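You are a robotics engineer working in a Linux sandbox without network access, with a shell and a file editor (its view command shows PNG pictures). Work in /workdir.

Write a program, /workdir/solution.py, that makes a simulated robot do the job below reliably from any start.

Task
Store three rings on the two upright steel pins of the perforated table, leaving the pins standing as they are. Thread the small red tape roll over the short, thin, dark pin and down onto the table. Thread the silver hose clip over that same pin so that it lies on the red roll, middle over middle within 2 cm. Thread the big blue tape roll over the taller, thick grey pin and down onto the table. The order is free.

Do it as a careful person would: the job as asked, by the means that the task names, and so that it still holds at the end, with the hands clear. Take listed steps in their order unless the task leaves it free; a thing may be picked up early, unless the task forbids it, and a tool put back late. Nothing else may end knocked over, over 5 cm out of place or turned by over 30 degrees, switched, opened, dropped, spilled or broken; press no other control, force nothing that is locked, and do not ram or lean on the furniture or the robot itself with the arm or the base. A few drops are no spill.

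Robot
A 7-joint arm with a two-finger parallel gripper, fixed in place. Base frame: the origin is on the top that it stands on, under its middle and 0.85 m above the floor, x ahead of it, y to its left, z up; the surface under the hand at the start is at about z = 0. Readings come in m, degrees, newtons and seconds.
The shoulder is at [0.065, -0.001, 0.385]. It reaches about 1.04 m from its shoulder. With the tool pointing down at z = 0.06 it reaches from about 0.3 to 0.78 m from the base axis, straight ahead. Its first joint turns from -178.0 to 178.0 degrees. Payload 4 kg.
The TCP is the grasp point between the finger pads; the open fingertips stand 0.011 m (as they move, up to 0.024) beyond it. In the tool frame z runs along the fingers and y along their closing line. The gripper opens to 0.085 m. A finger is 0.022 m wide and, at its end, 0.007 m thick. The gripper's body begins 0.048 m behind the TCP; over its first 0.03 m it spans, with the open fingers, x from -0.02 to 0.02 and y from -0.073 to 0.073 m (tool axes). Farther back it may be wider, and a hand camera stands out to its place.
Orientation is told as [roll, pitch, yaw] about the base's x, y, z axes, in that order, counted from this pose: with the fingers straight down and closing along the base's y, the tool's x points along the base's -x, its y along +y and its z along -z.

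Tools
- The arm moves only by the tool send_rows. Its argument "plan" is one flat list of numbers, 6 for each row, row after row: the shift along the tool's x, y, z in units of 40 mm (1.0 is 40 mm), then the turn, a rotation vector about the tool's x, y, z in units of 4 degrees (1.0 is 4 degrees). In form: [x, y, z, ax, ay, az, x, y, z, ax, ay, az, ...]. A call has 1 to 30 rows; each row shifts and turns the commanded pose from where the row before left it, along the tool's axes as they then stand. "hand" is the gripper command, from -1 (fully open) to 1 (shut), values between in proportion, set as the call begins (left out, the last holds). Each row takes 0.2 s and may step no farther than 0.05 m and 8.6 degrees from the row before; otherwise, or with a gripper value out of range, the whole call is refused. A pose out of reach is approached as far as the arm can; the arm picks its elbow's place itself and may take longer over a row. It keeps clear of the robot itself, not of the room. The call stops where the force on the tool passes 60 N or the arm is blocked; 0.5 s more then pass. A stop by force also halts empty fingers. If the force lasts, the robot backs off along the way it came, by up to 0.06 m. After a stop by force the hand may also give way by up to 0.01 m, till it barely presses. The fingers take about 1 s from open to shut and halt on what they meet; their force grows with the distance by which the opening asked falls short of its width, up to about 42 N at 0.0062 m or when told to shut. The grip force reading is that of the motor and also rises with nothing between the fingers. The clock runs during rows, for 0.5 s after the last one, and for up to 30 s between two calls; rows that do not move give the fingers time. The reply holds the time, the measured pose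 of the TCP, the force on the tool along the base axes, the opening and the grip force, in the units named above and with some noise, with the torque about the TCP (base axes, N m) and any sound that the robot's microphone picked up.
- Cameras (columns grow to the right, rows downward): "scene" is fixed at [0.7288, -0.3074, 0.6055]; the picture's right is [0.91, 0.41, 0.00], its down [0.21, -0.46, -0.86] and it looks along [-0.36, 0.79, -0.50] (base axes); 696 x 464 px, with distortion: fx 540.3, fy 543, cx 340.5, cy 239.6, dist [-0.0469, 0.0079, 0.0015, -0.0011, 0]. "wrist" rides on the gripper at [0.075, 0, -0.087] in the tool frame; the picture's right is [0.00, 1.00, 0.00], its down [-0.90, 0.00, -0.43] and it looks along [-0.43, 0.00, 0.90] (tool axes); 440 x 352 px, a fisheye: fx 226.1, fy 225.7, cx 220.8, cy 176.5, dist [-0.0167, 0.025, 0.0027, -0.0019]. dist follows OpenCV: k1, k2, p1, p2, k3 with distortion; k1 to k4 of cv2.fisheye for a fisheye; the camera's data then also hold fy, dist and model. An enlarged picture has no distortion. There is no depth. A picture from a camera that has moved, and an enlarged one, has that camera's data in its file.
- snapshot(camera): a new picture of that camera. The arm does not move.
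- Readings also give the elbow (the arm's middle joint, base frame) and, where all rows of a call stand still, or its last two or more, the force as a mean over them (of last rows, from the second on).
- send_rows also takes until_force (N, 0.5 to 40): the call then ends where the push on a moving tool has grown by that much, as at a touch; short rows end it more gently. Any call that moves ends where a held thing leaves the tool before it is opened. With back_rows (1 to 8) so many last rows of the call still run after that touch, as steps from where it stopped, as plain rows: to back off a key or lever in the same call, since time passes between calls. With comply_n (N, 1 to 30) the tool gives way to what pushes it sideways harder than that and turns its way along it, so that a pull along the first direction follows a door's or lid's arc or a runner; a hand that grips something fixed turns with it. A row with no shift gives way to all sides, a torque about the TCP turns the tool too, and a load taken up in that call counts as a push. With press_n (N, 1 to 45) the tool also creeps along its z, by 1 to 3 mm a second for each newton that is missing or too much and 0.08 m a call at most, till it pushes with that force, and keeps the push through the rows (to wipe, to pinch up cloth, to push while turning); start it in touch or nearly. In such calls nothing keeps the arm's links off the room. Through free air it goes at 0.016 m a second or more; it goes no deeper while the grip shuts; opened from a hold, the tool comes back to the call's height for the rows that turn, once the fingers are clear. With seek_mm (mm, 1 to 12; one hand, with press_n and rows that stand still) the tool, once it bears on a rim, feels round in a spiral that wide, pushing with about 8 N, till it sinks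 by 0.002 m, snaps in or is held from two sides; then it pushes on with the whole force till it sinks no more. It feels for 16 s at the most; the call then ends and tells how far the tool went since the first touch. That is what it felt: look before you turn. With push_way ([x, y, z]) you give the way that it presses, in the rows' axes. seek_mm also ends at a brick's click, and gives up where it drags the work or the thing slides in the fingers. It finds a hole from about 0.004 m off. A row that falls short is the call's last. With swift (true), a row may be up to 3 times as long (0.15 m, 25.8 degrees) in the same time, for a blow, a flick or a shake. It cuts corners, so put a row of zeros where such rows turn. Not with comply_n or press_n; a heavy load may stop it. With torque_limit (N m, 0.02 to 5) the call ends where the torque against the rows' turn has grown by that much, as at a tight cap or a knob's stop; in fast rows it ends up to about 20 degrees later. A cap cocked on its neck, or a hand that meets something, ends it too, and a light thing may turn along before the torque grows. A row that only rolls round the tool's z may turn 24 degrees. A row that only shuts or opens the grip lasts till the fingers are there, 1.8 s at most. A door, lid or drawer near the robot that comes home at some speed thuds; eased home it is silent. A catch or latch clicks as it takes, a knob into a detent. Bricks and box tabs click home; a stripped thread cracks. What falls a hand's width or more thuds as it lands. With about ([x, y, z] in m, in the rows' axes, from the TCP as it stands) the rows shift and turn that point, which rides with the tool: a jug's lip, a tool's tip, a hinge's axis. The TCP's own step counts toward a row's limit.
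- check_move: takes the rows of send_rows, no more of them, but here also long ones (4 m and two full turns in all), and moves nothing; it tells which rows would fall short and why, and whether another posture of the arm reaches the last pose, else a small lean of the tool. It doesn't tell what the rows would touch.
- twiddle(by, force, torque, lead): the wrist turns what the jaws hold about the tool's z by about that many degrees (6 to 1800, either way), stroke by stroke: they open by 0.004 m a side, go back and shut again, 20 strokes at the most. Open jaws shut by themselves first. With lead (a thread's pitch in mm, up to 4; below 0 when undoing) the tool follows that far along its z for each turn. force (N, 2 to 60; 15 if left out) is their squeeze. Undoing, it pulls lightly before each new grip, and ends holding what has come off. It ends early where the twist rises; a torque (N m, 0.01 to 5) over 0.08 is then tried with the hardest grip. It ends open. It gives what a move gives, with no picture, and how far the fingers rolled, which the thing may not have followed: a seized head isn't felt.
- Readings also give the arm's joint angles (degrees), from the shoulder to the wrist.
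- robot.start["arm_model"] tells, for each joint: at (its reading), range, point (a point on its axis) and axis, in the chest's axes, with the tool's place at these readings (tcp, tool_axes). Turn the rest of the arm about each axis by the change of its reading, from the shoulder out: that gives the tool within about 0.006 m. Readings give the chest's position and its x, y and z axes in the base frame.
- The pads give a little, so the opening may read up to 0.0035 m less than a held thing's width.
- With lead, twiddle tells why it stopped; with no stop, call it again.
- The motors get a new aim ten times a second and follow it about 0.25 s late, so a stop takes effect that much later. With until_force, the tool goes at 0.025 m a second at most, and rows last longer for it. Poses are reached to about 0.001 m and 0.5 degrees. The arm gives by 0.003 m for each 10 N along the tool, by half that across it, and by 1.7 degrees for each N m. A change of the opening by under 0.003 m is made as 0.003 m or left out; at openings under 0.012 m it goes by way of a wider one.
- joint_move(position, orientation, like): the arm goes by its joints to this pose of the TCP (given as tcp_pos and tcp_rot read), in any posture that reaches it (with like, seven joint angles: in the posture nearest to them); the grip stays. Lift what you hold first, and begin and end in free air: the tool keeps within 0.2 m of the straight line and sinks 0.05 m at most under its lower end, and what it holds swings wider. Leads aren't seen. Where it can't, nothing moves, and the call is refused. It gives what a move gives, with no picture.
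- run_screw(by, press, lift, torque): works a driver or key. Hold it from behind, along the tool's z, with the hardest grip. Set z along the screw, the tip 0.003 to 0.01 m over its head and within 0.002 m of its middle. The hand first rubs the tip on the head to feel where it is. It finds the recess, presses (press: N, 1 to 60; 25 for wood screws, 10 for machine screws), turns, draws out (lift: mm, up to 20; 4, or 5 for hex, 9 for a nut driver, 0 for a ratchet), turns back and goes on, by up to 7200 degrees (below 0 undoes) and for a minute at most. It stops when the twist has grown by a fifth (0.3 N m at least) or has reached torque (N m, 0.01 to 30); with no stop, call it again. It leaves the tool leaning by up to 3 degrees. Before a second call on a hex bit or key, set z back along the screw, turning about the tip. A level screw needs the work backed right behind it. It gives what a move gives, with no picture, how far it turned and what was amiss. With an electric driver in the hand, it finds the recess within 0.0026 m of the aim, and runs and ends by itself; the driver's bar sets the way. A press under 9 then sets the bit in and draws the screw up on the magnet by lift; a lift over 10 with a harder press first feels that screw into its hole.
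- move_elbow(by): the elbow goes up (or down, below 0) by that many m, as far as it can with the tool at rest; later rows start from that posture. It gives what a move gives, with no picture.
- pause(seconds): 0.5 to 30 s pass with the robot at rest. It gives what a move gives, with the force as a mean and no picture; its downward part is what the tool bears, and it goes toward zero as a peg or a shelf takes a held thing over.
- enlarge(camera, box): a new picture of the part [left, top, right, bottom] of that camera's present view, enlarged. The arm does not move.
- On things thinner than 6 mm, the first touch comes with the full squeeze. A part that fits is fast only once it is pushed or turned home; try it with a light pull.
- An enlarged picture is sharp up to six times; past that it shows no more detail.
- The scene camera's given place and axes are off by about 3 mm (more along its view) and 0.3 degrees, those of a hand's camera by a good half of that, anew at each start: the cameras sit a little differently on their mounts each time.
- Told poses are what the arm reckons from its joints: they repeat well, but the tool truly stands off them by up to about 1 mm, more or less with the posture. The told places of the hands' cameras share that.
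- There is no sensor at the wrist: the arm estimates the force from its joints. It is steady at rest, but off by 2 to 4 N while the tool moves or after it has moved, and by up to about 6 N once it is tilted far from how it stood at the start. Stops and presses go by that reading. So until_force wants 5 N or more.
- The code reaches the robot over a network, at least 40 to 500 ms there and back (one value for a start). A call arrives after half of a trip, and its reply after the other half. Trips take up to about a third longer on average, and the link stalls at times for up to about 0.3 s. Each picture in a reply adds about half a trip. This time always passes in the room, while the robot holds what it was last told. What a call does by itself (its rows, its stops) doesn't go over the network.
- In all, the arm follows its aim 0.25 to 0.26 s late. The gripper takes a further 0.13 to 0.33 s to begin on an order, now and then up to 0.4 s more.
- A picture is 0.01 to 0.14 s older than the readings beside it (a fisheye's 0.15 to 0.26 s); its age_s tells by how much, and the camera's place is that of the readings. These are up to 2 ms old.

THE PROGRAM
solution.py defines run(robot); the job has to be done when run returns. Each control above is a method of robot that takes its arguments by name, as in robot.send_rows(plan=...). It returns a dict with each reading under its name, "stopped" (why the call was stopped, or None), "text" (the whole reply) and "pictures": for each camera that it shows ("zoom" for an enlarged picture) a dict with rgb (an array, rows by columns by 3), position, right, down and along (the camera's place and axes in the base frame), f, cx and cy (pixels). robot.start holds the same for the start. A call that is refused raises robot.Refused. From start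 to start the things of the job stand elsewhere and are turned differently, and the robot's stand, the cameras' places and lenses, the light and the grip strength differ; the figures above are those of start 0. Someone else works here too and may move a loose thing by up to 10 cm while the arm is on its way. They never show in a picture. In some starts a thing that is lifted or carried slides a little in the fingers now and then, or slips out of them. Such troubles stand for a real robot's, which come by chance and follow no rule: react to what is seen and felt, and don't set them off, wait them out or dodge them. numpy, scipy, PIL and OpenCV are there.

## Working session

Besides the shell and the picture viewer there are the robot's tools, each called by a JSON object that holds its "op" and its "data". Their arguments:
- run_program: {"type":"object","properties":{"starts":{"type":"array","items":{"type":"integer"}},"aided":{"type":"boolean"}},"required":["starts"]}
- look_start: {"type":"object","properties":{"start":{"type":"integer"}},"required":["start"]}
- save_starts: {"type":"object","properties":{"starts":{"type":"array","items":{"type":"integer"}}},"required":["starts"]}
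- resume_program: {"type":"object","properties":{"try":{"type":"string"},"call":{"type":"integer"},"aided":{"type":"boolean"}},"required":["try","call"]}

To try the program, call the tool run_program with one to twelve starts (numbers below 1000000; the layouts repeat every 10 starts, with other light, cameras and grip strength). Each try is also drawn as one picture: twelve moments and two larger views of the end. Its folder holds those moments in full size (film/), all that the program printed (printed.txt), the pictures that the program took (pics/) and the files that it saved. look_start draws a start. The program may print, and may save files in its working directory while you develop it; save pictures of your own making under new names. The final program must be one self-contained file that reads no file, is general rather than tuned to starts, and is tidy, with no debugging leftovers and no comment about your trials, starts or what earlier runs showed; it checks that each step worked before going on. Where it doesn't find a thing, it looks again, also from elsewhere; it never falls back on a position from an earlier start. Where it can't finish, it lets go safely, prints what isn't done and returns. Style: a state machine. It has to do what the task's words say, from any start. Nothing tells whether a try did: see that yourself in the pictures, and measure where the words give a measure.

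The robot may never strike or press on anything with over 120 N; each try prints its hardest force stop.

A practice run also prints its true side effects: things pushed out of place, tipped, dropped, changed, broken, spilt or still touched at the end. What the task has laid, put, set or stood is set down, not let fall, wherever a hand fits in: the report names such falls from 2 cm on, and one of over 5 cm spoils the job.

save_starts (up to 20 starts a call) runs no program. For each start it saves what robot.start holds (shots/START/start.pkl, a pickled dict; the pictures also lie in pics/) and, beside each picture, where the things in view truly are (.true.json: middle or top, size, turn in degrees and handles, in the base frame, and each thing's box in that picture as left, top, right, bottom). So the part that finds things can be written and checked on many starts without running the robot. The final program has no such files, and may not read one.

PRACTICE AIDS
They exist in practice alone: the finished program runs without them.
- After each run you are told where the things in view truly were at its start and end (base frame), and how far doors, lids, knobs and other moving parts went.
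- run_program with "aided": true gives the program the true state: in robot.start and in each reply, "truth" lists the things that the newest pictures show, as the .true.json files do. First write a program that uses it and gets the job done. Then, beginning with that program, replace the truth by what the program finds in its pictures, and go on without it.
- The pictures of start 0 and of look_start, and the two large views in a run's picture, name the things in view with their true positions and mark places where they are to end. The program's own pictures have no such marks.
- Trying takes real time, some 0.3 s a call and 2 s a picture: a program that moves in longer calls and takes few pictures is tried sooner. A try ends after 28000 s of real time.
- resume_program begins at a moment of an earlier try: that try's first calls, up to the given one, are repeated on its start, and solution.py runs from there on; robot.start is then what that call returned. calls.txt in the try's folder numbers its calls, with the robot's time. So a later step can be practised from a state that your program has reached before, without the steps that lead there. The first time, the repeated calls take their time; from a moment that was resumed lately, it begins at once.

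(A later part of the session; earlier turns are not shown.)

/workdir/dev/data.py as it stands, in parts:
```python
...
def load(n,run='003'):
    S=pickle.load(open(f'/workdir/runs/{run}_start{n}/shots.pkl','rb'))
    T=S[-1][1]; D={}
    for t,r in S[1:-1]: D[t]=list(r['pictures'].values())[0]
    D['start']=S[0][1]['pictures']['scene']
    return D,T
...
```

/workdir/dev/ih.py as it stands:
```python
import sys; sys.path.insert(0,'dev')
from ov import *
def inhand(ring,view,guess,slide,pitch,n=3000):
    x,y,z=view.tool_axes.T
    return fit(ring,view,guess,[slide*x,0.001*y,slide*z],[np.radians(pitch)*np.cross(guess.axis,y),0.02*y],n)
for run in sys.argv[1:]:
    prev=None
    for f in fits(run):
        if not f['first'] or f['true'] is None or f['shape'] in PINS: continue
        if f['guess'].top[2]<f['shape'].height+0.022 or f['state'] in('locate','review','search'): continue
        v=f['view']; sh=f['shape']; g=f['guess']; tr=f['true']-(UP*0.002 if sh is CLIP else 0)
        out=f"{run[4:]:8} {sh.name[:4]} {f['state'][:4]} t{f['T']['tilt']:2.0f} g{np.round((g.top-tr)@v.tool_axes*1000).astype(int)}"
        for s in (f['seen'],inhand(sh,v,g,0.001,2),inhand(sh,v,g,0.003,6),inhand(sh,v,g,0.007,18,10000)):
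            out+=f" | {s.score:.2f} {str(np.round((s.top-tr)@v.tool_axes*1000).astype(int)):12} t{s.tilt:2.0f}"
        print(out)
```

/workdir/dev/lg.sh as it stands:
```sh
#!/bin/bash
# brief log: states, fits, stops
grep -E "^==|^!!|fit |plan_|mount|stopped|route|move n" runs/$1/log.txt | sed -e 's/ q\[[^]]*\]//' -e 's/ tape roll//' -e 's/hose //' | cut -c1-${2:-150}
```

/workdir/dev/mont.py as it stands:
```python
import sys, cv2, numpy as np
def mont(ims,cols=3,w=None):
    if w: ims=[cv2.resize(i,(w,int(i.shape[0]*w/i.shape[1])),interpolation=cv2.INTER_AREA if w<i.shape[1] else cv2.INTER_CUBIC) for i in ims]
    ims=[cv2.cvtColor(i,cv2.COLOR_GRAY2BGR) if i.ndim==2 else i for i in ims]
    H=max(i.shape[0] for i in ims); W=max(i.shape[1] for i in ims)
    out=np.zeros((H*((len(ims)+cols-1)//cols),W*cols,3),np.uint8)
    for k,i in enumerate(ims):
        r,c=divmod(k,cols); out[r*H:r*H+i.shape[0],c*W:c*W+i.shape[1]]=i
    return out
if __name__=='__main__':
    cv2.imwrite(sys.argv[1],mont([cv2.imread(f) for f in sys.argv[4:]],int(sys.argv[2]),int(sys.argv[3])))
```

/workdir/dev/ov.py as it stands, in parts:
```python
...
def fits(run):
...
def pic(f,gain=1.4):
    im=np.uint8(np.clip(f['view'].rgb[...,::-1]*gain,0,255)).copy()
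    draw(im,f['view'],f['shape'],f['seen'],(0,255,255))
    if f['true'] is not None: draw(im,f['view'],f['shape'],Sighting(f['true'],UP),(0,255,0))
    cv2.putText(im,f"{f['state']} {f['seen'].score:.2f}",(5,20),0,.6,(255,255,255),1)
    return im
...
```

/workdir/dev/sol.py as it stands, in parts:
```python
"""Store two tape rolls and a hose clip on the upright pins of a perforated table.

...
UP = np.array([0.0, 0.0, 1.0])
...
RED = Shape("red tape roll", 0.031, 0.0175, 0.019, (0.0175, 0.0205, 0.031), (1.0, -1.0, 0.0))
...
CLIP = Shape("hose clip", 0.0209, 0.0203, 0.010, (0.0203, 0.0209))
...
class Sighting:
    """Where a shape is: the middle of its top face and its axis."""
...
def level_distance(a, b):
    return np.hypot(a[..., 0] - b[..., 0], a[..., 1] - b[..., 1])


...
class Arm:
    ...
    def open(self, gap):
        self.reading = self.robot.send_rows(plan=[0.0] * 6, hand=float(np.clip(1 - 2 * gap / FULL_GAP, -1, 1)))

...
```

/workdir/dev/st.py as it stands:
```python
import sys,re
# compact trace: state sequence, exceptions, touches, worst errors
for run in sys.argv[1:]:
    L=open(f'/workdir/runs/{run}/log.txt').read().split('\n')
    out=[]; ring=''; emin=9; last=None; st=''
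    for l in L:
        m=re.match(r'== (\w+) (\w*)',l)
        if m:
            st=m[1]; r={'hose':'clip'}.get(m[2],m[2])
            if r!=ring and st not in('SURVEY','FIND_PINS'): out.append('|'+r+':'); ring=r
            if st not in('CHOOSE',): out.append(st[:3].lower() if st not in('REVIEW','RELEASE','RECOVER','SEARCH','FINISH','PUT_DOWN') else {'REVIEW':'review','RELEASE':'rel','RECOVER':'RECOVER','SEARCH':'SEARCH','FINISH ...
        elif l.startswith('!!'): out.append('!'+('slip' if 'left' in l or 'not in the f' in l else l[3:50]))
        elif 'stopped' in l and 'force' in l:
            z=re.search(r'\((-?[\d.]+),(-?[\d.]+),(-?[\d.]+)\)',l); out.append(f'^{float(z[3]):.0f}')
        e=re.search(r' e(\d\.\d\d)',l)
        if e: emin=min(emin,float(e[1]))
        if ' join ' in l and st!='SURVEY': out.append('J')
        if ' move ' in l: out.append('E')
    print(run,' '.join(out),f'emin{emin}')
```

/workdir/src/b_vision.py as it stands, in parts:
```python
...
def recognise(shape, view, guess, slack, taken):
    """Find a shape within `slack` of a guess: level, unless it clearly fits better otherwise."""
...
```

```bash
cd /workdir && python3 dev/st.py 011_start2{3,4,5,6,7,8,9} && grep -nE "stop pin" runs/011_start23/log.txt | head -3; sed -n '/== PICK red/,/== LOCATE blue/p' runs/011_start23/log.txt | sed -e 's/ tape roll//' -e 's/hose //' | cut -c1-190 | grep -v "enlarge\|candidates" | head -90
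```

```text
011_start23 sur fin |red: loc pic car !slip RECOVER loc SEARCH pic car thr sea ^20 rel loc |clip: loc pic car E thr sea ^46 rel loc |blue: loc pic car E thr sea ^31 rel loc review end emin0.47
011_start24 sur fin |red: loc pic car thr sea ^23 rel loc |clip: loc pic car E thr sea ^46 rel loc |blue: loc pic E ^59 !slip RECOVER loc pic car thr sea ^35 rel loc review end emin0.45
011_start25 sur fin |red: loc pic car thr sea ^22 rel loc |clip: loc pic car thr sea ^47 rel loc |blue: loc pic car thr sea ^31 rel loc review end emin0.45
011_start26 sur fin |red: loc pic car thr sea ^22 rel loc |clip: loc pic car thr sea ^44 rel loc |blue: loc pic car thr sea ^32 rel loc review end emin0.51
011_start27 sur fin |red: loc pic car thr sea ^22 rel loc |clip: loc pic car thr sea ^45 rel loc |blue: loc pic car thr sea ^32 rel loc review end emin0.49
011_start28 sur fin |red: loc pic loc pic car thr sea ^22 rel loc |clip: loc pic car thr sea ^44 rel loc |blue: loc pic E car E thr sea ^33 rel loc E J review end emin0.37
011_start29 sur fin |red: loc pic car thr sea ^26 rel loc |clip: loc pic car car E car thr sea ^46 rel loc J |blue: loc pic loc pic E car thr sea ^36 rel loc J review end emin0.41
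== PICK red t103.2 
  plan_grip  -> (Hold((0.0,0.0,2.5) ax[0.0, 0.0, -1.0] gap62.0) <(569.6,90.1,21.5) h10 l0>) 0.2s
    #48 t105.4 send n1 {'hand': -0.88} (565.8,88.5,127.8) [-0.4, 0.0, -170.0] F[-2.0, -2.1, -1.7] gap80.5/0.0 q[3, 48, -11, 92, 12, 42, -9] e0.67  
    #49 t107.2 send n5  (570.0,89.7,66.3) [0.0, 0.2, -170.0] F[-1.9, -0.3, -0.3] gap80.5/0.0 q[4, 54, -9, 92, 13, 35, -10] e0.63  
  fit red -> [(569.4,90.0,19.0) tilt0 s0.95] TRUE (570.0,90.0,19.5) tilt0 yaw174.0 0.3s
    #51 t109.5 send n4  (569.3,89.9,51.4) [0.3, -0.1, -170.0] F[0.1, -0.3, -1.6] gap80.5/0.1 q[5, 56, -8, 91, 13, 34, -10] e0.62  
    #52 t111.5 send n6 {'until_force': 8} (569.1,90.2,21.4) [-0.4, 0.0, -170.0] F[-1.4, 0.3, -1.9] gap80.5/0.0 q[5, 59, -8, 91, 13, 31, -10] e0.60  
    #53 t113.5 send n1 {'hand': 1.0} (568.6,89.9,21.4) [-0.4, -0.1, -170.0] F[-1.2, 0.3, -1.3] gap60.0/29.0 q[5, 59, -8, 91, 13, 31, -10] e0.60  
    #54 t115.9 send n8 {'until_force': 12} (569.0,89.7,57.6) [-0.4, 0.0, -170.0] F[-2.0, -0.4, -1.5] gap60.0/29.0 q[4, 55, -9, 92, 12, 34, -10] e0.63  
  fit red -> [(569.7,90.1,54.3) tilt1 s0.90] TRUE (570.0,90.0,54.5) tilt0 yaw174.0 0.2s
== CARRY red t115.9 Hold((0.7,-0.3,3.3) ax[0.01, -0.01, -1.0] gap62.0)
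    #56 t120.9 send n22  (501.9,383.3,71.3) [-0.1, 0.6, -167.9] F[-0.2, -3.0, -0.2] gap39.6/1.1 q[38, 59, -6, 76, 7, 45, -34] e0.60 stopped in row 19: the held thing left the tool; 
!! Stuck stopped in row 19: the held thing left the tool; the commanded pose is now the measured one
== RECOVER red t120.9 Hold((0.7,-0.3,3.3) ax[0.01, -0.01, -1.0] gap62.0)
    #57 t123.1 send n1 {'hand': -0.69} (501.9,383.5,71.0) [-0.1, 0.6, -167.9] F[-0.7, -1.9, -0.2] gap72.0/0.1 q[38, 59, -6, 76, 7, 45, -34] e0.60  
    #58 t124.4 send n3 {'until_force': 12} (501.7,383.3,85.3) [-0.1, 0.6, -167.9] F[-2.7, -2.1, 0.3] gap72.0/0.1 q[38, 58, -6, 76, 7, 46, -34] e0.61  
== LOCATE red t124.4 
    #59 t127.3 send n10  (500.3,380.9,129.2) [0.0, 0.0, -139.0] F[-1.1, -1.4, -0.7] gap72.0/0.1 q[34, 54, -13, 75, 14, 52, -9] e0.63  
    #60 t128.7 send n1 {'hand': -1.0} (500.3,380.9,129.0) [0.0, 0.0, -139.0] F[-1.1, -1.3, -0.7] gap85.1/0.1 q[34, 54, -13, 75, 14, 52, -9] e0.63  
  fit red -> [(521.3,320.5,19.0) tilt0 s0.55] TRUE (522.0,321.0,19.5) tilt0 yaw-176.0 0.3s
  fit red -> [(521.1,320.2,18.5) tilt1 s0.56] TRUE (522.0,321.0,19.5) tilt0 yaw-176.0 0.5s
  fit red -> [(495.6,404.0,24.9) tilt44 s0.38] TRUE (522.0,321.0,19.5) tilt0 yaw-176.0 0.5s
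== SEARCH red t128.7 
    #62 t132.8 send n8  (472.2,356.4,252.2) [0.1, 19.8, -138.9] F[-3.0, -2.5, -1.0] gap85.1/0.1 q[31, 30, -14, 102, 15, 29, -13] e0.75  
    #64 t136.1 send n8  (516.9,317.4,129.4) [-0.4, 0.2, -145.2] F[-2.1, -0.7, -0.8] gap85.1/0.0 q[28, 51, -12, 82, 12, 48, -9] e0.65  
  fit red -> [(521.5,321.0,19.0) tilt0 s0.96] TRUE (522.0,321.0,19.5) tilt0 yaw-176.0 0.3s
== PICK red t136.1 
  plan_grip  -> (Hold((0.0,0.0,2.5) ax[0.0, 0.0, -1.0] gap62.0) <(521.5,321.0,21.5) h65 l0>) 0.3s
    #66 t138.4 send n1 {'hand': -0.88} (517.0,317.4,129.5) [-0.3, 0.3, -145.2] F[-2.2, -0.7, -0.7] gap80.0/0.1 q[28, 51, -12, 82, 12, 48, -9] e0.65  
    #67 t141.2 send n10  (521.3,321.4,66.1) [0.0, -0.2, -115.4] F[-1.5, -0.8, 0.7] gap80.0/0.1 q[25, 59, -17, 80, 22, 44, 14] e0.60  
  fit red -> [(521.2,321.1,19.0) tilt0 s0.95] TRUE (522.0,321.0,19.5) tilt0 yaw-176.0 0.4s
    #69 t143.5 send n4  (521.4,321.1,51.8) [0.2, 0.1, -115.0] F[0.5, -2.1, 0.7] gap80.0/0.0 q[26, 60, -17, 81, 23, 42, 14] e0.59  
    #70 t145.6 send n7 {'until_force': 8} (521.6,321.0,21.4) [0.1, 0.0, -115.1] F[-0.7, -3.0, -3.1] gap80.0/0.1 q[26, 64, -16, 80, 23, 39, 13] e0.57  
    #71 t147.7 send n1 {'hand': 1.0} (521.3,320.7,21.2) [0.1, 0.0, -115.4] F[-2.2, -2.9, -2.5] gap62.1/28.2 q[26, 64, -16, 80, 23, 39, 13] e0.57  
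    #72 t150.0 send n8 {'until_force': 12} (521.4,321.0,56.7) [0.1, 0.0, -115.4] F[-1.7, -0.7, -1.9] gap62.1/28.4 q[26, 60, -17, 81, 22, 42, 14] e0.60  
  fit red -> [(521.0,321.4,54.6) tilt0 s0.92] TRUE (522.0,322.0,54.5) tilt0 yaw-176.0 0.4s
== CARRY red t150.0 Hold((0.1,-0.5,2.1) ax[-0.0, 0.0, -1.0] gap62.1)
  route (<(521.4,321.0,56.7) h65 l0> <(414.2,333.7,64.9) h63 l0> <(499.7,399.5,73.1) h62 l0> <(499.7,399.5,73.1) h62 l0>) 0.1s
    #74 t153.5 send n9  (413.9,333.7,64.9) [0.2, 0.1, -116.5] F[-1.4, -1.7, -1.0] gap61.6/27.1 q[34, 53, -14, 98, 22, 32, 2] e0.64  
    #75 t156.0 send n9  (500.0,399.5,72.9) [0.1, -0.2, -117.6] F[-1.7, -2.9, 0.9] gap61.6/28.2 q[34, 62, -18, 72, 21, 49, 6] e0.59  
  fit red -> [(499.5,399.6,70.7) tilt0 s0.91] TRUE (500.0,400.0,70.5) tilt0 yaw178.0 0.4s
== THREAD red t156.0 Hold((-0.1,-0.5,2.2) ax[0.0, 0.01, -1.0] gap62.1)
    #77 t157.9 send n2 {'until_force': 7} (499.8,399.3,66.6) [0.1, -0.2, -117.6] F[-2.0, -2.6, -1.2] gap61.6/27.7 q[34, 62, -17, 72, 21, 49, 6] e0.58  
    #78 t159.9 send n6 {'until_force': 7} (499.9,399.6,51.2) [0.4, 0.4, -117.7] F[-0.9, -2.8, -1.7] gap61.6/28.0 q[34, 63, -17, 73, 21, 46, 6] e0.57  
== SEAT red t159.9 Hold((-0.1,-0.5,2.2) ax[0.0, 0.01, -1.0] gap62.1)
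    #79 t162.0 send n7 {'until_force': 7} (499.8,400.3,25.5) [0.3, -0.1, -117.7] F[-2.5, -1.9, -0.8] gap61.6/27.6 q[34, 66, -16, 72, 22, 45, 6] e0.56  
    #80 t164.3 send n11 {'until_force': 6} (500.4,400.8,19.8) [0.2, 0.2, -117.7] F[-0.1, -1.7, 1.2] gap61.6/28.1 q[34, 67, -16, 72, 22, 44, 6] e0.55 stopped in row 8: the force on the tool c
== RELEASE red t164.3 Hold((-0.1,-0.5,2.2) ax[0.0, 0.01, -1.0] gap62.1)
    #81 t165.7 send n1 {'hand': -0.7} (499.8,400.1,20.0) [0.2, 0.2, -117.7] F[-1.8, -1.8, -0.6] gap72.9/0.0 q[34, 66, -16, 72, 22, 44, 6] e0.55  
    #82 t169.1 send n13 {'until_force': 12} (499.4,400.4,85.1) [0.2, 0.3, -117.7] F[-1.9, -0.9, -2.7] gap72.9/0.1 q[34, 60, -18, 73, 20, 50, 6] e0.60  
== LOCATE red t169.1 
    #83 t171.4 send n7  (497.4,398.2,129.0) [0.3, 0.0, -137.9] F[-0.7, -0.7, -1.9] gap72.9/0.0 q[36, 55, -13, 73, 14, 54, -10] e0.62  
    #84 t172.7 send n1 {'hand': -1.0} (497.5,398.2,129.0) [0.3, 0.0, -137.9] F[-0.7, -0.7, -1.9] gap85.1/0.1 q[36, 55, -13, 73, 14, 54, -10] e0.62  
  fit red -> [(499.3,400.3,19.0) tilt0 s0.83] TRUE (500.0,401.0,19.5) tilt0 yaw177.0 0.3s
== CHOOSE red t172.7 
== LOCATE clip t172.7 
    #86 t175.8 send n8  (482.3,546.0,99.6) [0.1, 19.8, -127.4] F[-2.3, -2.0, -0.9] gap85.1/0.0 q[46, 59, -11, 75, 19, 28, -14] e0.60  
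  fit clip -> [(553.1,637.3,10.0) tilt0 s0.92] TRUE (554.0,637.9,12.0) tilt0 yaw148.0 0.3s
== PICK clip t175.8 
  plan_grip  -> (Hold((-3.3,0.0,16.6) ax[0.42, 0.0, -0.91] gap42.0) <(551.2,633.8,26.4) h62 l25>) 0.3s
    #88 t178.2 send n1 {'hand': -0.51} (482.5,545.8,99.8) [0.1, 19.8, -127.4] F[-2.4, -2.0, -0.9] gap64.4/0.1 q[46, 59, -11, 75, 19, 28, -14] e0.60  
    #89 t180.4 send n7  (552.1,633.5,70.8) [0.0, 25.1, -117.8] F[-2.3, -3.7, -0.9] gap64.4/0.0 q[44, 74, -20, 47, 20, 36, 3] e0.50  
  fit clip -> [(552.8,636.9,10.0) tilt0 s0.88] TRUE (554.0,637.9,12.0) tilt0 yaw148.0 0.3s
    #91 t182.7 send n4  (550.5,633.5,56.6) [0.0, 25.1, -117.8] F[-2.3, -3.0, -0.5] gap64.4/0.1 q[44, 76, -20, 47, 20, 35, 3] e0.49  
    #92 t184.8 send n7 {'until_force': 8} (551.6,632.3,26.2) [-0.1, 25.1, -117.8] F[-1.7, -1.4, 0.9] gap64.4/0.1 q[44, 79, -19, 46, 20, 33, 4] e0.47  
    #93 t187.1 send n1 {'hand': 1.0} (551.9,633.6,27.3) [-0.1, 25.0, -117.9] F[-4.3, -1.5, 2.3] gap42.1/29.1 q[44, 79, -19, 45, 20, 34, 4] e0.47  
    #94 t189.4 send n8 {'until_force': 12} (551.3,632.9,62.1) [-0.1, 25.0, -117.9] F[-3.4, -1.1, -1.0] gap42.1/29.1 q[44, 75, -20, 47, 20, 36, 4] e0.49  
  fit clip -> [(552.8,636.8,43.0) tilt1 s0.90] TRUE (554.0,637.9,47.0) tilt0 yaw148.0 0.3s
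== CARRY clip t189.4 Hold((-4.3,-0.5,19.1) ax[0.44, -0.0, -0.9] gap42.1)
    #96 t194.6 send n18  (500.5,394.5,81.2) [-0.2, 25.8, -87.7] F[-2.5, -2.1, -1.3] gap42.1/29.2 q[7, 64, -41, 91, 32, 24, 40] e0.57  
    #97 t197.9 move n0  (500.1,394.9,81.2) [-0.2, 25.8, -87.7] F[-2.1, -3.1, -1.5] gap42.1/29.1 q[22, 57, -14, 91, -30, 24, 91] e0.62  
  fit clip -> [(499.6,399.2,62.7) tilt1 s0.91] TRUE (499.9,400.3,66.0) tilt1 yaw178.0 0.3s
== THREAD clip t197.9 Hold((-4.2,-0.2,18.5) ax[0.42, -0.01, -0.91] gap42.1)
    #99 t199.8 send n2 {'until_force': 7} (500.7,396.2,74.4) [-0.5, 24.7, -87.9] F[-1.5, -2.3, 0.9] gap42.1/28.5 q[23, 57, -12, 90, -30, 25, 89] e0.61  
    #100 t201.8 send n6 {'until_force': 7} (499.7,396.1,58.7) [-0.5, 24.7, -87.9] F[-1.0, -2.6, 0.1] gap42.1/28.7 q[23, 59, -13, 90, -30, 23, 90] e0.60  
== SEAT clip t201.8 Hold((-4.2,-0.2,18.5) ax[0.42, -0.01, -0.91] gap42.1)
    #101 t202.9 send n2 {'until_force': 7} (498.9,396.6,52.7) [-0.2, 24.3, -87.7] F[-1.6, -1.6, 1.6] gap42.1/28.8 q[23, 60, -13, 90, -29, 22, 90] e0.60  
    #102 t205.5 send n12 {'until_force': 6} (500.0,396.4,46.2) [-0.4, 24.6, -87.7] F[-2.5, -1.9, 0.6] gap42.1/28.4 q[23, 61, -13, 90, -29, 22, 90] e0.59 stopped in row 9: the force on the to
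== RELEASE clip t205.5 Hold((-4.2,-0.2,18.5) ax[0.42, -0.01, -0.91] gap42.1)
    #103 t207.2 send n1 {'hand': -0.23} (500.0,396.3,46.1) [-0.4, 24.6, -87.7] F[-2.5, -1.9, 0.2] gap52.9/0.0 q[23, 61, -13, 90, -29, 22, 90] e0.59  
    #104 t209.6 send n8 {'until_force': 12} (500.1,396.4,85.2) [-0.5, 24.6, -87.7] F[-1.7, -2.1, -0.4] gap52.9/0.0 q[24, 56, -12, 90, -28, 26, 88] e0.62  
== LOCATE clip t209.6 
    #105 t213.7 send n16  (497.5,397.3,138.2) [0.1, 0.0, -137.6] F[-1.8, -1.3, -1.5] gap52.9/0.1 q[56, 56, 28, 74, -28, 57, 19] e0.62  
    #106 t215.5 send n1 {'hand': -1.0} (497.5,397.3,138.2) [0.1, 0.0, -137.6] F[-1.8, -1.3, -1.5] gap85.1/0.1 q[56, 56, 28, 74, -28, 57, 19] e0.62  
  fit clip -> [(499.1,400.0,29.0) tilt0 s0.97] TRUE (499.9,401.3,31.0) tilt0 yaw178.0 0.4s
== CHOOSE clip t215.5 
== LOCATE blue t215.5 
```

```bash
cd /workdir && cat > dev/py.py <<'E'
import sys,pickle,glob
for run in sys.argv[1:]:
    D=pickle.load(open(f'runs/{run}/dev.pkl','rb'))
    last=None; out=[]
    for name,a,r,T,line,state in D['fits']:
        y=tuple((T[n]['yaw'],T[n]['tilt']) if n in T else None for n in('short stop pin','long stop pin'))
        if y!=last: out.append(f'{state}/{a[0][:4]}{y}'); last=y
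    print(run,' '.join(out))
E
python3 dev/py.py 011_start23 007_start11 009_start11 008_start11; dev/lg.sh 011_start29 170 | sed -n '/PICK clip/,/REVIEW/p' | head -50; dev/lg.sh 011_start28 170 | sed -n '/LOCATE red/,/CARRY red/p' | head -30
```

```text
011_start23 find_pins/tall((90.0, 0), (90.0, 0)) locate/red ((102.0, 8), (90.0, 0)) locate/red ((105.0, 0), (90.0, 0))
007_start11 
009_start11 find_pins/tall((90.0, 0), (90.0, 0))
008_start11 find_pins/tall((90.0, 0), (90.0, 0)) seat/blue((90.0, 0), (89.0, 0)) locate/blue((90.0, 0), (88.0, 0))
== PICK clip t136.5 
  plan_grip  -> (Hold((-2.8,0.0,16.3) ax[0.34, 0.0, -0.94] gap42.0) <(439.4,663.2,26.3) h40 l20>) 0.2s
  fit clip -> [(441.5,664.5,10.0) tilt0 s0.74] TRUE (442.2,664.9,12.0) tilt0 yaw-60.0 0.3s
  fit clip -> [(442.4,665.8,11.7) tilt20 s0.79] TRUE (442.2,664.9,12.0) tilt0 yaw-60.0 0.7s
  fit clip -> [(442.4,665.8,11.8) tilt20 s0.79] TRUE (442.2,664.9,12.0) tilt0 yaw-60.0 0.4s
  fit clip -> [(442.9,665.6,46.6) tilt6 s0.77] TRUE (442.3,664.6,48.0) tilt1 yaw-64.0 0.3s
== CARRY clip t151.4 Hold((-1.2,-0.1,15.3) ax[0.44, 0.01, -0.9] gap42.0)
  fit clip -> [(499.0,400.2,61.3) tilt1 s0.71] TRUE (499.3,400.4,62.0) tilt7 yaw-116.0 0.2s
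  fit clip -> [(500.4,399.7,51.2) tilt18 s0.82] TRUE (499.3,400.4,62.0) tilt7 yaw-116.0 0.7s
== CARRY clip t159.2 Hold((-4.9,0.1,25.7) ax[0.7, -0.0, -0.71] gap42.0)
    #83 t169.5 move n0  (484.8,399.6,83.9) [-0.1, 44.5, -177.9] F[-1.3, 2.9, -0.1] gap40.0/25.2 e0.60  
  fit clip -> [(498.4,400.0,61.0) tilt13 s0.76] TRUE (496.6,400.1,71.0) tilt25 yaw-104.0 0.3s
== CARRY clip t169.5 Hold((-6.3,0.2,25.9) ax[0.52, -0.01, -0.85] gap42.0)
  fit clip -> [(499.0,400.2,61.9) tilt6 s0.78] TRUE (498.4,400.4,73.0) tilt12 yaw-115.0 0.3s
== THREAD clip t172.3 Hold((-6.2,0.3,25.1) ax[0.43, -0.02, -0.9] gap42.0)
== SEAT clip t176.3 Hold((-6.2,0.3,25.1) ax[0.43, -0.02, -0.9] gap42.0)
    #90 t180.9 send n12 {'until_force': 6} (494.7,401.0,45.6) [-0.7, 25.1, 172.2] F[-0.7, 1.7, 1.7] gap40.0/25.2 e0.60 stopped in row 12: the force on the tool changed 
== RELEASE clip t180.9 Hold((-6.2,0.3,25.1) ax[0.43, -0.02, -0.9] gap42.0)
== LOCATE clip t184.6 
  fit clip -> [(500.0,400.0,29.0) tilt0 s0.94] TRUE (500.3,400.4,31.0) tilt0 yaw-116.0 0.2s
== CHOOSE clip t206.8 
== LOCATE blue t206.8 
  fit blue -> [(609.9,471.2,25.0) tilt0 s0.93] TRUE (611.0,471.0,25.5) tilt0 yaw-49.0 0.4s
== PICK blue t210.9 
  plan_grip  -> (Hold((1.5,-45.5,11.2) ax[0.77, 0.0, -0.64] gap21.0) <(639.0,435.0,31.0) h51 l50>) 0.3s
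  fit blue -> [(660.2,503.0,25.0) tilt0 s0.73] TRUE (662.0,503.0,25.5) tilt0 yaw-56.0 0.4s
  fit blue -> [(660.3,502.8,26.1) tilt1 s0.74] TRUE (662.0,503.0,25.5) tilt0 yaw-56.0 0.8s
  fit blue -> [(634.4,474.1,41.7) tilt27 s0.24] TRUE (662.0,503.0,25.5) tilt0 yaw-56.0 0.8s
== LOCATE blue t215.7 
  fit blue -> [(661.1,503.0,25.0) tilt0 s0.90] TRUE (662.0,503.0,25.5) tilt0 yaw-56.0 0.4s
== PICK blue t222.2 
  plan_grip  -> (Hold((1.5,-45.5,11.2) ax[0.77, 0.0, -0.64] gap21.0) <(651.5,457.5,31.0) h-0 l50>) 0.4s
    #110 t234.1 move n0  (651.7,457.7,76.5) [0.1, 49.9, -179.9] F[-2.2, 2.8, 1.2] gap43.2/0.1 e0.52  
  fit blue -> [(659.7,503.6,25.0) tilt0 s0.67] TRUE (662.0,503.0,25.5) tilt0 yaw-56.0 0.4s
  fit blue -> [(660.2,503.0,24.3) tilt2 s0.68] TRUE (662.0,503.0,25.5) tilt0 yaw-56.0 1.0s
  fit blue -> [(660.0,503.1,24.2) tilt2 s0.68] TRUE (662.0,503.0,25.5) tilt0 yaw-56.0 0.5s
  fit blue -> [(657.8,503.0,61.8) tilt2 s0.69] TRUE (659.0,503.0,59.5) tilt0 yaw-53.0 0.5s
  fit blue -> [(657.7,503.1,61.8) tilt1 s0.69] TRUE (659.0,503.0,59.5) tilt0 yaw-53.0 1.0s
== CARRY blue t243.8 Hold((1.5,-45.6,7.8) ax[0.79, -0.01, -0.62] gap21.0)
  route (<(650.5,457.5,100.0) h-0 l50> <(365.6,494.6,115.1) h33 l52> <(365.6,494.6,115.1) h33 l52>) 0.7s
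  fit blue -> [(348.0,538.0,106.1) tilt4 s0.68] TRUE (349.0,538.0,103.5) tilt2 yaw-16.0 0.3s
  fit blue -> [(347.5,538.2,106.1) tilt4 s0.68] TRUE (349.0,538.0,103.5) tilt2 yaw-16.0 0.7s
== THREAD blue t253.1 Hold((-2.8,-46.4,13.1) ax[0.83, -0.03, -0.56] gap21.0)
== SEAT blue t257.6 Hold((-2.8,-46.4,13.1) ax[0.83, -0.03, -0.56] gap21.0)
    #123 t263.2 send n12 {'until_force': 6} (366.2,494.6,36.2) [-3.7, 55.3, -150.2] F[-2.9, 2.5, 2.3] gap17.2/27.9 e0.48 stopped in row 6: the force on the tool changed  
== RELEASE blue t263.2 Hold((-2.8,-46.4,13.1) ax[0.83, -0.03, -0.56] gap21.0)
== LOCATE blue t268.7 
  fit blue -> [(348.4,538.9,25.0) tilt0 s0.90] TRUE (349.0,539.0,25.5) tilt0 yaw-16.0 0.3s
== CHOOSE blue t285.8 
== REVIEW blue t285.8 
== LOCATE red t96.5 
  fit red -> [(560.7,91.5,19.0) tilt0 s0.96] TRUE (560.0,91.0,19.5) tilt0 yaw-87.0 0.4s
== PICK red t100.6 
  plan_grip  -> (Hold((0.0,0.0,2.5) ax[0.0, 0.0, -1.0] gap62.0) <(560.7,91.5,21.5) h10 l0>) 0.4s
  fit red -> [(609.0,75.4,19.0) tilt0 s0.54] TRUE (609.0,76.0,19.5) tilt0 yaw-73.0 0.3s
  fit red -> [(608.4,75.3,17.8) tilt2 s0.54] TRUE (609.0,76.0,19.5) tilt0 yaw-73.0 0.8s
  fit red -> [(552.9,91.7,14.4) tilt30 s0.25] TRUE (609.0,76.0,19.5) tilt0 yaw-73.0 0.4s
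== LOCATE red t104.7 
  fit red -> [(609.1,75.3,19.0) tilt0 s0.70] TRUE (609.0,76.0,19.5) tilt0 yaw-73.0 0.3s
  fit red -> [(609.2,75.3,16.9) tilt11 s0.70] TRUE (609.0,76.0,19.5) tilt0 yaw-73.0 0.9s
  fit red -> [(551.7,92.2,18.0) tilt38 s0.26] TRUE (609.0,76.0,19.5) tilt0 yaw-73.0 0.5s
== PICK red t109.9 
  plan_grip  -> (Hold((0.0,0.0,2.5) ax[0.0, 0.0, -1.0] gap62.0) <(609.1,75.3,21.5) h8 l0>) 0.5s
  fit red -> [(609.2,75.7,19.0) tilt0 s0.95] TRUE (609.0,76.0,19.5) tilt0 yaw-73.0 0.3s
  fit red -> [(608.9,76.0,54.1) tilt1 s0.92] TRUE (609.0,76.0,54.5) tilt0 yaw-73.0 0.3s
== CARRY red t124.0 Hold((0.2,0.1,3.2) ax[0.02, -0.0, -1.0] gap62.0)
== LOCATE red t142.8 
  fit red -> [(500.6,400.1,19.0) tilt0 s0.83] TRUE (501.0,400.0,19.5) tilt0 yaw1.0 0.3s
== CHOOSE red t147.3 
== LOCATE clip t147.3 
  fit clip -> [(498.2,456.6,10.0) tilt0 s0.94] TRUE (499.2,457.6,12.0) tilt0 yaw131.0 0.3s
== PICK clip t149.8 
  plan_grip  -> (Hold((-0.8,0.0,14.7) ax[0.09, 0.0, -1.0] gap42.0) <(498.0,456.1,24.7) h66 l5>) 0.3s
  fit clip -> [(498.1,457.0,10.0) tilt0 s0.94] TRUE (499.2,457.6,12.0) tilt0 yaw131.0 0.3s
  fit clip -> [(497.8,456.2,43.8) tilt1 s0.83] TRUE (499.2,457.6,48.0) tilt0 yaw131.0 0.2s
== CARRY clip t162.6 Hold((-1.4,-0.1,16.7) ax[0.11, 0.01, -0.99] gap42.0)
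  route (<(497.7,456.2,60.5) h66 l5> <(598.7,431.6,69.6) h64 l6> <(499.8,399.6,78.7) h62 l7> <(499.8,399.6,78.7) h62 l7>) 0.0s
  fit clip -> [(499.5,400.2,62.8) tilt1 s0.80] TRUE (501.0,400.8,67.0) tilt2 yaw127.0 0.3s
== THREAD clip t168.2 Hold((-1.1,0.0,16.5) ax[0.1, -0.01, -1.0] gap42.0)
== SEAT clip t172.1 Hold((-1.1,0.0,16.5) ax[0.1, -0.01, -1.0] gap42.0)
```

```bash
cd /workdir && cat > dev/fp.py <<'E'
import sys; sys.path.insert(0,'dev')
from ov import *
ims=[]
for run in sys.argv[1:]:
    for f in fits(run):
        if f['first'] and f['shape'] in (RED,CLIP) and f['state'] in('locate','review') and f['true'] is not None and level_distance(f['true'],np.array([.5,.4]))<0.01:
            if f['shape'] is RED and f['state']=='review': continue
            g=Sighting(np.array([.5,.4,.029]),UP)
            s=recognise(CLIP,f['view'],g,0.02,[(np.array([.5,.4,.019]),0.0),(np.array([.5,.4,.04]),0.0)])
            print(run[4:],f['shape'].name[:4],f"{s.score:.2f}",np.round(s.top*1000),f"{s.tilt:.0f}",end=' | ')
            if f['shape'] is RED: ims.append(pic(dict(f,shape=CLIP,seen=s,true=None)))
    print()
cv2.imwrite('/tmp/m.png',mont(ims[:8],4,400))
E
python3 dev/fp.py 011_start2{3,4,5,6,7,8,9} 009_start11 009_start20 009_start22; python3 dev/ih.py 011_start2{3,4,5,6,7,8,9} | grep -v red | cut -c1-150
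```

```text
start23 red  0.52 [500. 403.  29.] 0 | start23 hose 0.97 [499. 400.  29.] 0 | start23 hose 0.97 [499. 400.  29.] 0 | 
start24 red  0.49 [503. 403.  29.] 0 | start24 hose 0.96 [500. 401.  29.] 0 | start24 hose 0.96 [500. 401.  29.] 0 | 
start25 red  0.47 [503. 404.  29.] 0 | start25 hose 0.95 [502. 401.  29.] 0 | start25 hose 0.94 [502. 401.  29.] 0 | 
start26 red  0.90 [499. 399.  13.] 22 | start26 hose 0.97 [500. 400.  29.] 0 | start26 hose 0.97 [500. 400.  29.] 0 | 
start27 red  0.47 [502. 402.  29.] 0 | start27 hose 0.95 [501. 399.  29.] 0 | start27 hose 0.94 [501. 398.  29.] 0 | 
start28 red  0.53 [502. 403.  29.] 0 | start28 hose 0.94 [501. 400.  29.] 0 | start28 hose 0.95 [500. 400.  29.] 0 | 
start29 red  0.47 [502. 401.  29.] 0 | start29 hose 0.94 [500. 400.  29.] 0 | start29 hose 0.95 [500. 400.  29.] 0 | 
start11 red  0.49 [503. 403.  29.] 0 | start11 hose 0.93 [501. 401.  29.] 0 | start11 hose 0.91 [502. 401.  29.] 0 | 
start20 red  0.53 [502. 404.  29.] 0 | start20 hose 0.96 [499. 400.  29.] 0 | start20 hose 0.95 [499. 400.  29.] 0 | 
start22 red  0.87 [499. 399.  13.] 19 | start22 hose 0.93 [501. 402.  29.] 0 | start22 hose 0.93 [501. 402.  29.] 0 | 
start23  hose pick t 0 g[-1  0 -1] | 0.90 [-2 -1  1]   t 1 | 0.89 [-2 -1  0]   t 1 | 0.90 [-2 -1  1]   t 1 | 0.90 [-2 -1  1]   t 1
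start23  hose carr t 1 g[-2 -1  1] | 0.91 [-2  0  1]   t 1 | 0.91 [-2  0  1]   t 1 | 0.91 [-2  0  1]   t 2 | 0.91 [-1  0  1]   t 1
start23  blue pick t 0 g[ 1 -1  2] | 0.70 [ 0  0 -1]   t 2 | 0.70 [0 0 0]      t 2 | 0.70 [ 0  0 -1]   t 2 | 0.70 [ 0  0 -1]   t 2
start23  blue carr t 2 g[ 0  0 -1] | 0.69 [-1  0 -2]   t 2 | 0.69 [-1  0 -2]   t 2 | 0.69 [-1  0 -2]   t 2 | 0.69 [-1  0 -2]   t 2
start24  hose pick t 0 g[1 0 1] | 0.83 [0 0 2]      t 3 | 0.83 [0 0 2]      t 3 | 0.83 [0 0 2]      t 3 | 0.83 [0 0 2]      t 3
start24  hose carr t 3 g[0 1 1] | 0.85 [0 0 2]      t 1 | 0.85 [0 0 1]      t 1 | 0.85 [0 1 2]      t 1 | 0.85 [0 0 1]      t 1
start24  blue pick t 0 g[2 0 2] | 0.69 [ 0 -1  1]   t 0 | 0.68 [1 0 1]      t 2 | 0.69 [ 0 -1  1]   t 0 | 0.69 [ 0 -1  1]   t 1
start24  blue carr t 1 g[0 0 1] | 0.69 [ 0 -1  2]   t 1 | 0.69 [ 0 -1  2]   t 1 | 0.69 [ 0 -1  2]   t 1 | 0.69 [ 0 -1  2]   t 1
start25  hose pick t 0 g[1 0 0] | 0.62 [-1  0  2]   t 1 | 0.61 [-1  0  0]   t 2 | 0.62 [-1  0  2]   t 1 | 0.62 [-1  0  2]   t 1
start25  hose carr t 0 g[0 0 1] | 0.77 [0 0 0]      t 2 | 0.77 [0 0 0]      t 1 | 0.77 [0 0 0]      t 2 | 0.82 [-4  0 10]   t16
start25  blue pick t 0 g[0 1 1] | 0.68 [1 0 1]      t 2 | 0.68 [0 0 1]      t 2 | 0.68 [1 1 1]      t 2 | 0.68 [-1  1 -1]   t 3
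start25  blue carr t 2 g[1 1 1] | 0.69 [-1  1  0]   t 3 | 0.68 [0 1 0]      t 1 | 0.69 [-1  1 -1]   t 3 | 0.69 [-1  1 -1]   t 3
start26  hose pick t 0 g[-1 -4  0] | 0.91 [-1  1  0]   t 1 | 0.91 [-1  1  0]   t 1 | 0.92 [-1  1  0]   t 2 | 0.91 [-1  1  0]   t 1
start26  hose carr t 1 g[-1  1  0] | 0.90 [-2  1  2]   t 1 | 0.89 [-1  1  1]   t 1 | 0.89 [-2  1  2]   t 1 | 0.90 [-2  1  2]   t 2
start26  blue pick t 0 g[ 3 -1  0] | 0.70 [ 0  0 -1]   t 0 | 0.69 [1 0 0]      t 1 | 0.70 [ 0  0 -1]   t 0 | 0.70 [0 0 0]      t 0
start26  blue carr t 0 g[ 0  0 -1] | 0.68 [-1  0 -1]   t 1 | 0.68 [-1  0 -1]   t 1 | 0.68 [-1  0 -1]   t 1 | 0.68 [ 0  0 -1]   t 1
start27  hose pick t 0 g[1 2 0] | 0.80 [2 2 0]      t 4 | 0.79 [2 2 0]      t 2 | 0.80 [2 2 0]      t 4 | 0.80 [2 2 1]      t 5
start27  hose carr t 4 g[0 1 0] | 0.84 [0 1 0]      t 1 | 0.84 [0 1 0]      t 1 | 0.84 [0 1 1]      t 1 | 0.84 [0 1 1]      t 1
start27  blue pick t 1 g[2 1 1] | 0.69 [2 1 0]      t 1 | 0.69 [1 1 0]      t 1 | 0.69 [2 1 0]      t 1 | 0.69 [2 1 0]      t 2
start27  blue carr t 2 g[1 1 0] | 0.68 [1 0 1]      t 2 | 0.68 [1 1 1]      t 1 | 0.68 [1 0 1]      t 2 | 0.68 [1 0 1]      t 2
start28  hose pick t 0 g[-1 -1  0] | 0.83 [-2 -1  2]   t 1 | 0.83 [-2 -1  1]   t 1 | 0.83 [-2 -1  2]   t 2 | 0.83 [-2 -1  2]   t 2
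start28  hose carr t 2 g[-2 -1  2] | 0.80 [-1 -1  2]   t 1 | 0.80 [-2 -1  2]   t 1 | 0.80 [-1 -1  2]   t 1 | 0.80 [-1 -1  2]   t 1
start28  blue pick t 1 g[1 0 0] | 0.69 [ 0  0 -1]   t 1 | 0.68 [0 0 0]      t 1 | 0.69 [ 0  0 -1]   t 1 | 0.69 [ 0  0 -1]   t 1
start28  blue carr t 1 g[ 0  0 -1] | 0.69 [ 2 -1  0]   t 4 | 0.67 [ 1 -1  0]   t 2 | 0.69 [ 2 -1  0]   t 4 | 0.69 [ 2  0 -1]   t 4
start29  hose pick t 1 g[0 0 1] | 0.77 [1 0 0]      t 6 | 0.76 [0 0 0]      t 2 | 0.77 [1 0 0]      t 6 | 0.77 [1 0 0]      t 6
start29  hose carr t 7 g[ 1  0 -2] | 0.71 [ 0  0 -1]   t 1 | 0.71 [ 0  0 -1]   t 1 | 0.70 [ 0  0 -1]   t 1 | 0.82 [-3  0  8]   t18
start29  hose carr t25 g[-3  0  7] | 0.76 [-4  0  7]   t13 | 0.71 [-4  0  7]   t 0 | 0.76 [-4  0  7]   t13 | 0.76 [-4  0  7]   t15
start29  hose carr t12 g[-4  0  9] | 0.78 [-4  0  8]   t 6 | 0.76 [-4  0  9]   t 1 | 0.81 [-3  0  9]   t13 | 0.75 [ 1  0 -1]   t 4
start29  blue pick t 0 g[1 0 1] | 0.69 [ 1  0 -2]   t 2 | 0.68 [ 0  0 -1]   t 1 | 0.69 [ 1  0 -2]   t 1 | 0.69 [ 1  0 -2]   t 1
start29  blue carr t 2 g[ 6  0 -8] | 0.68 [ 2 -1 -2]   t 4 | 0.65 [ 3  0 -4]   t 4 | 0.68 [ 2 -1 -2]   t 4 | 0.68 [ 2 -1 -2]   t 4
```

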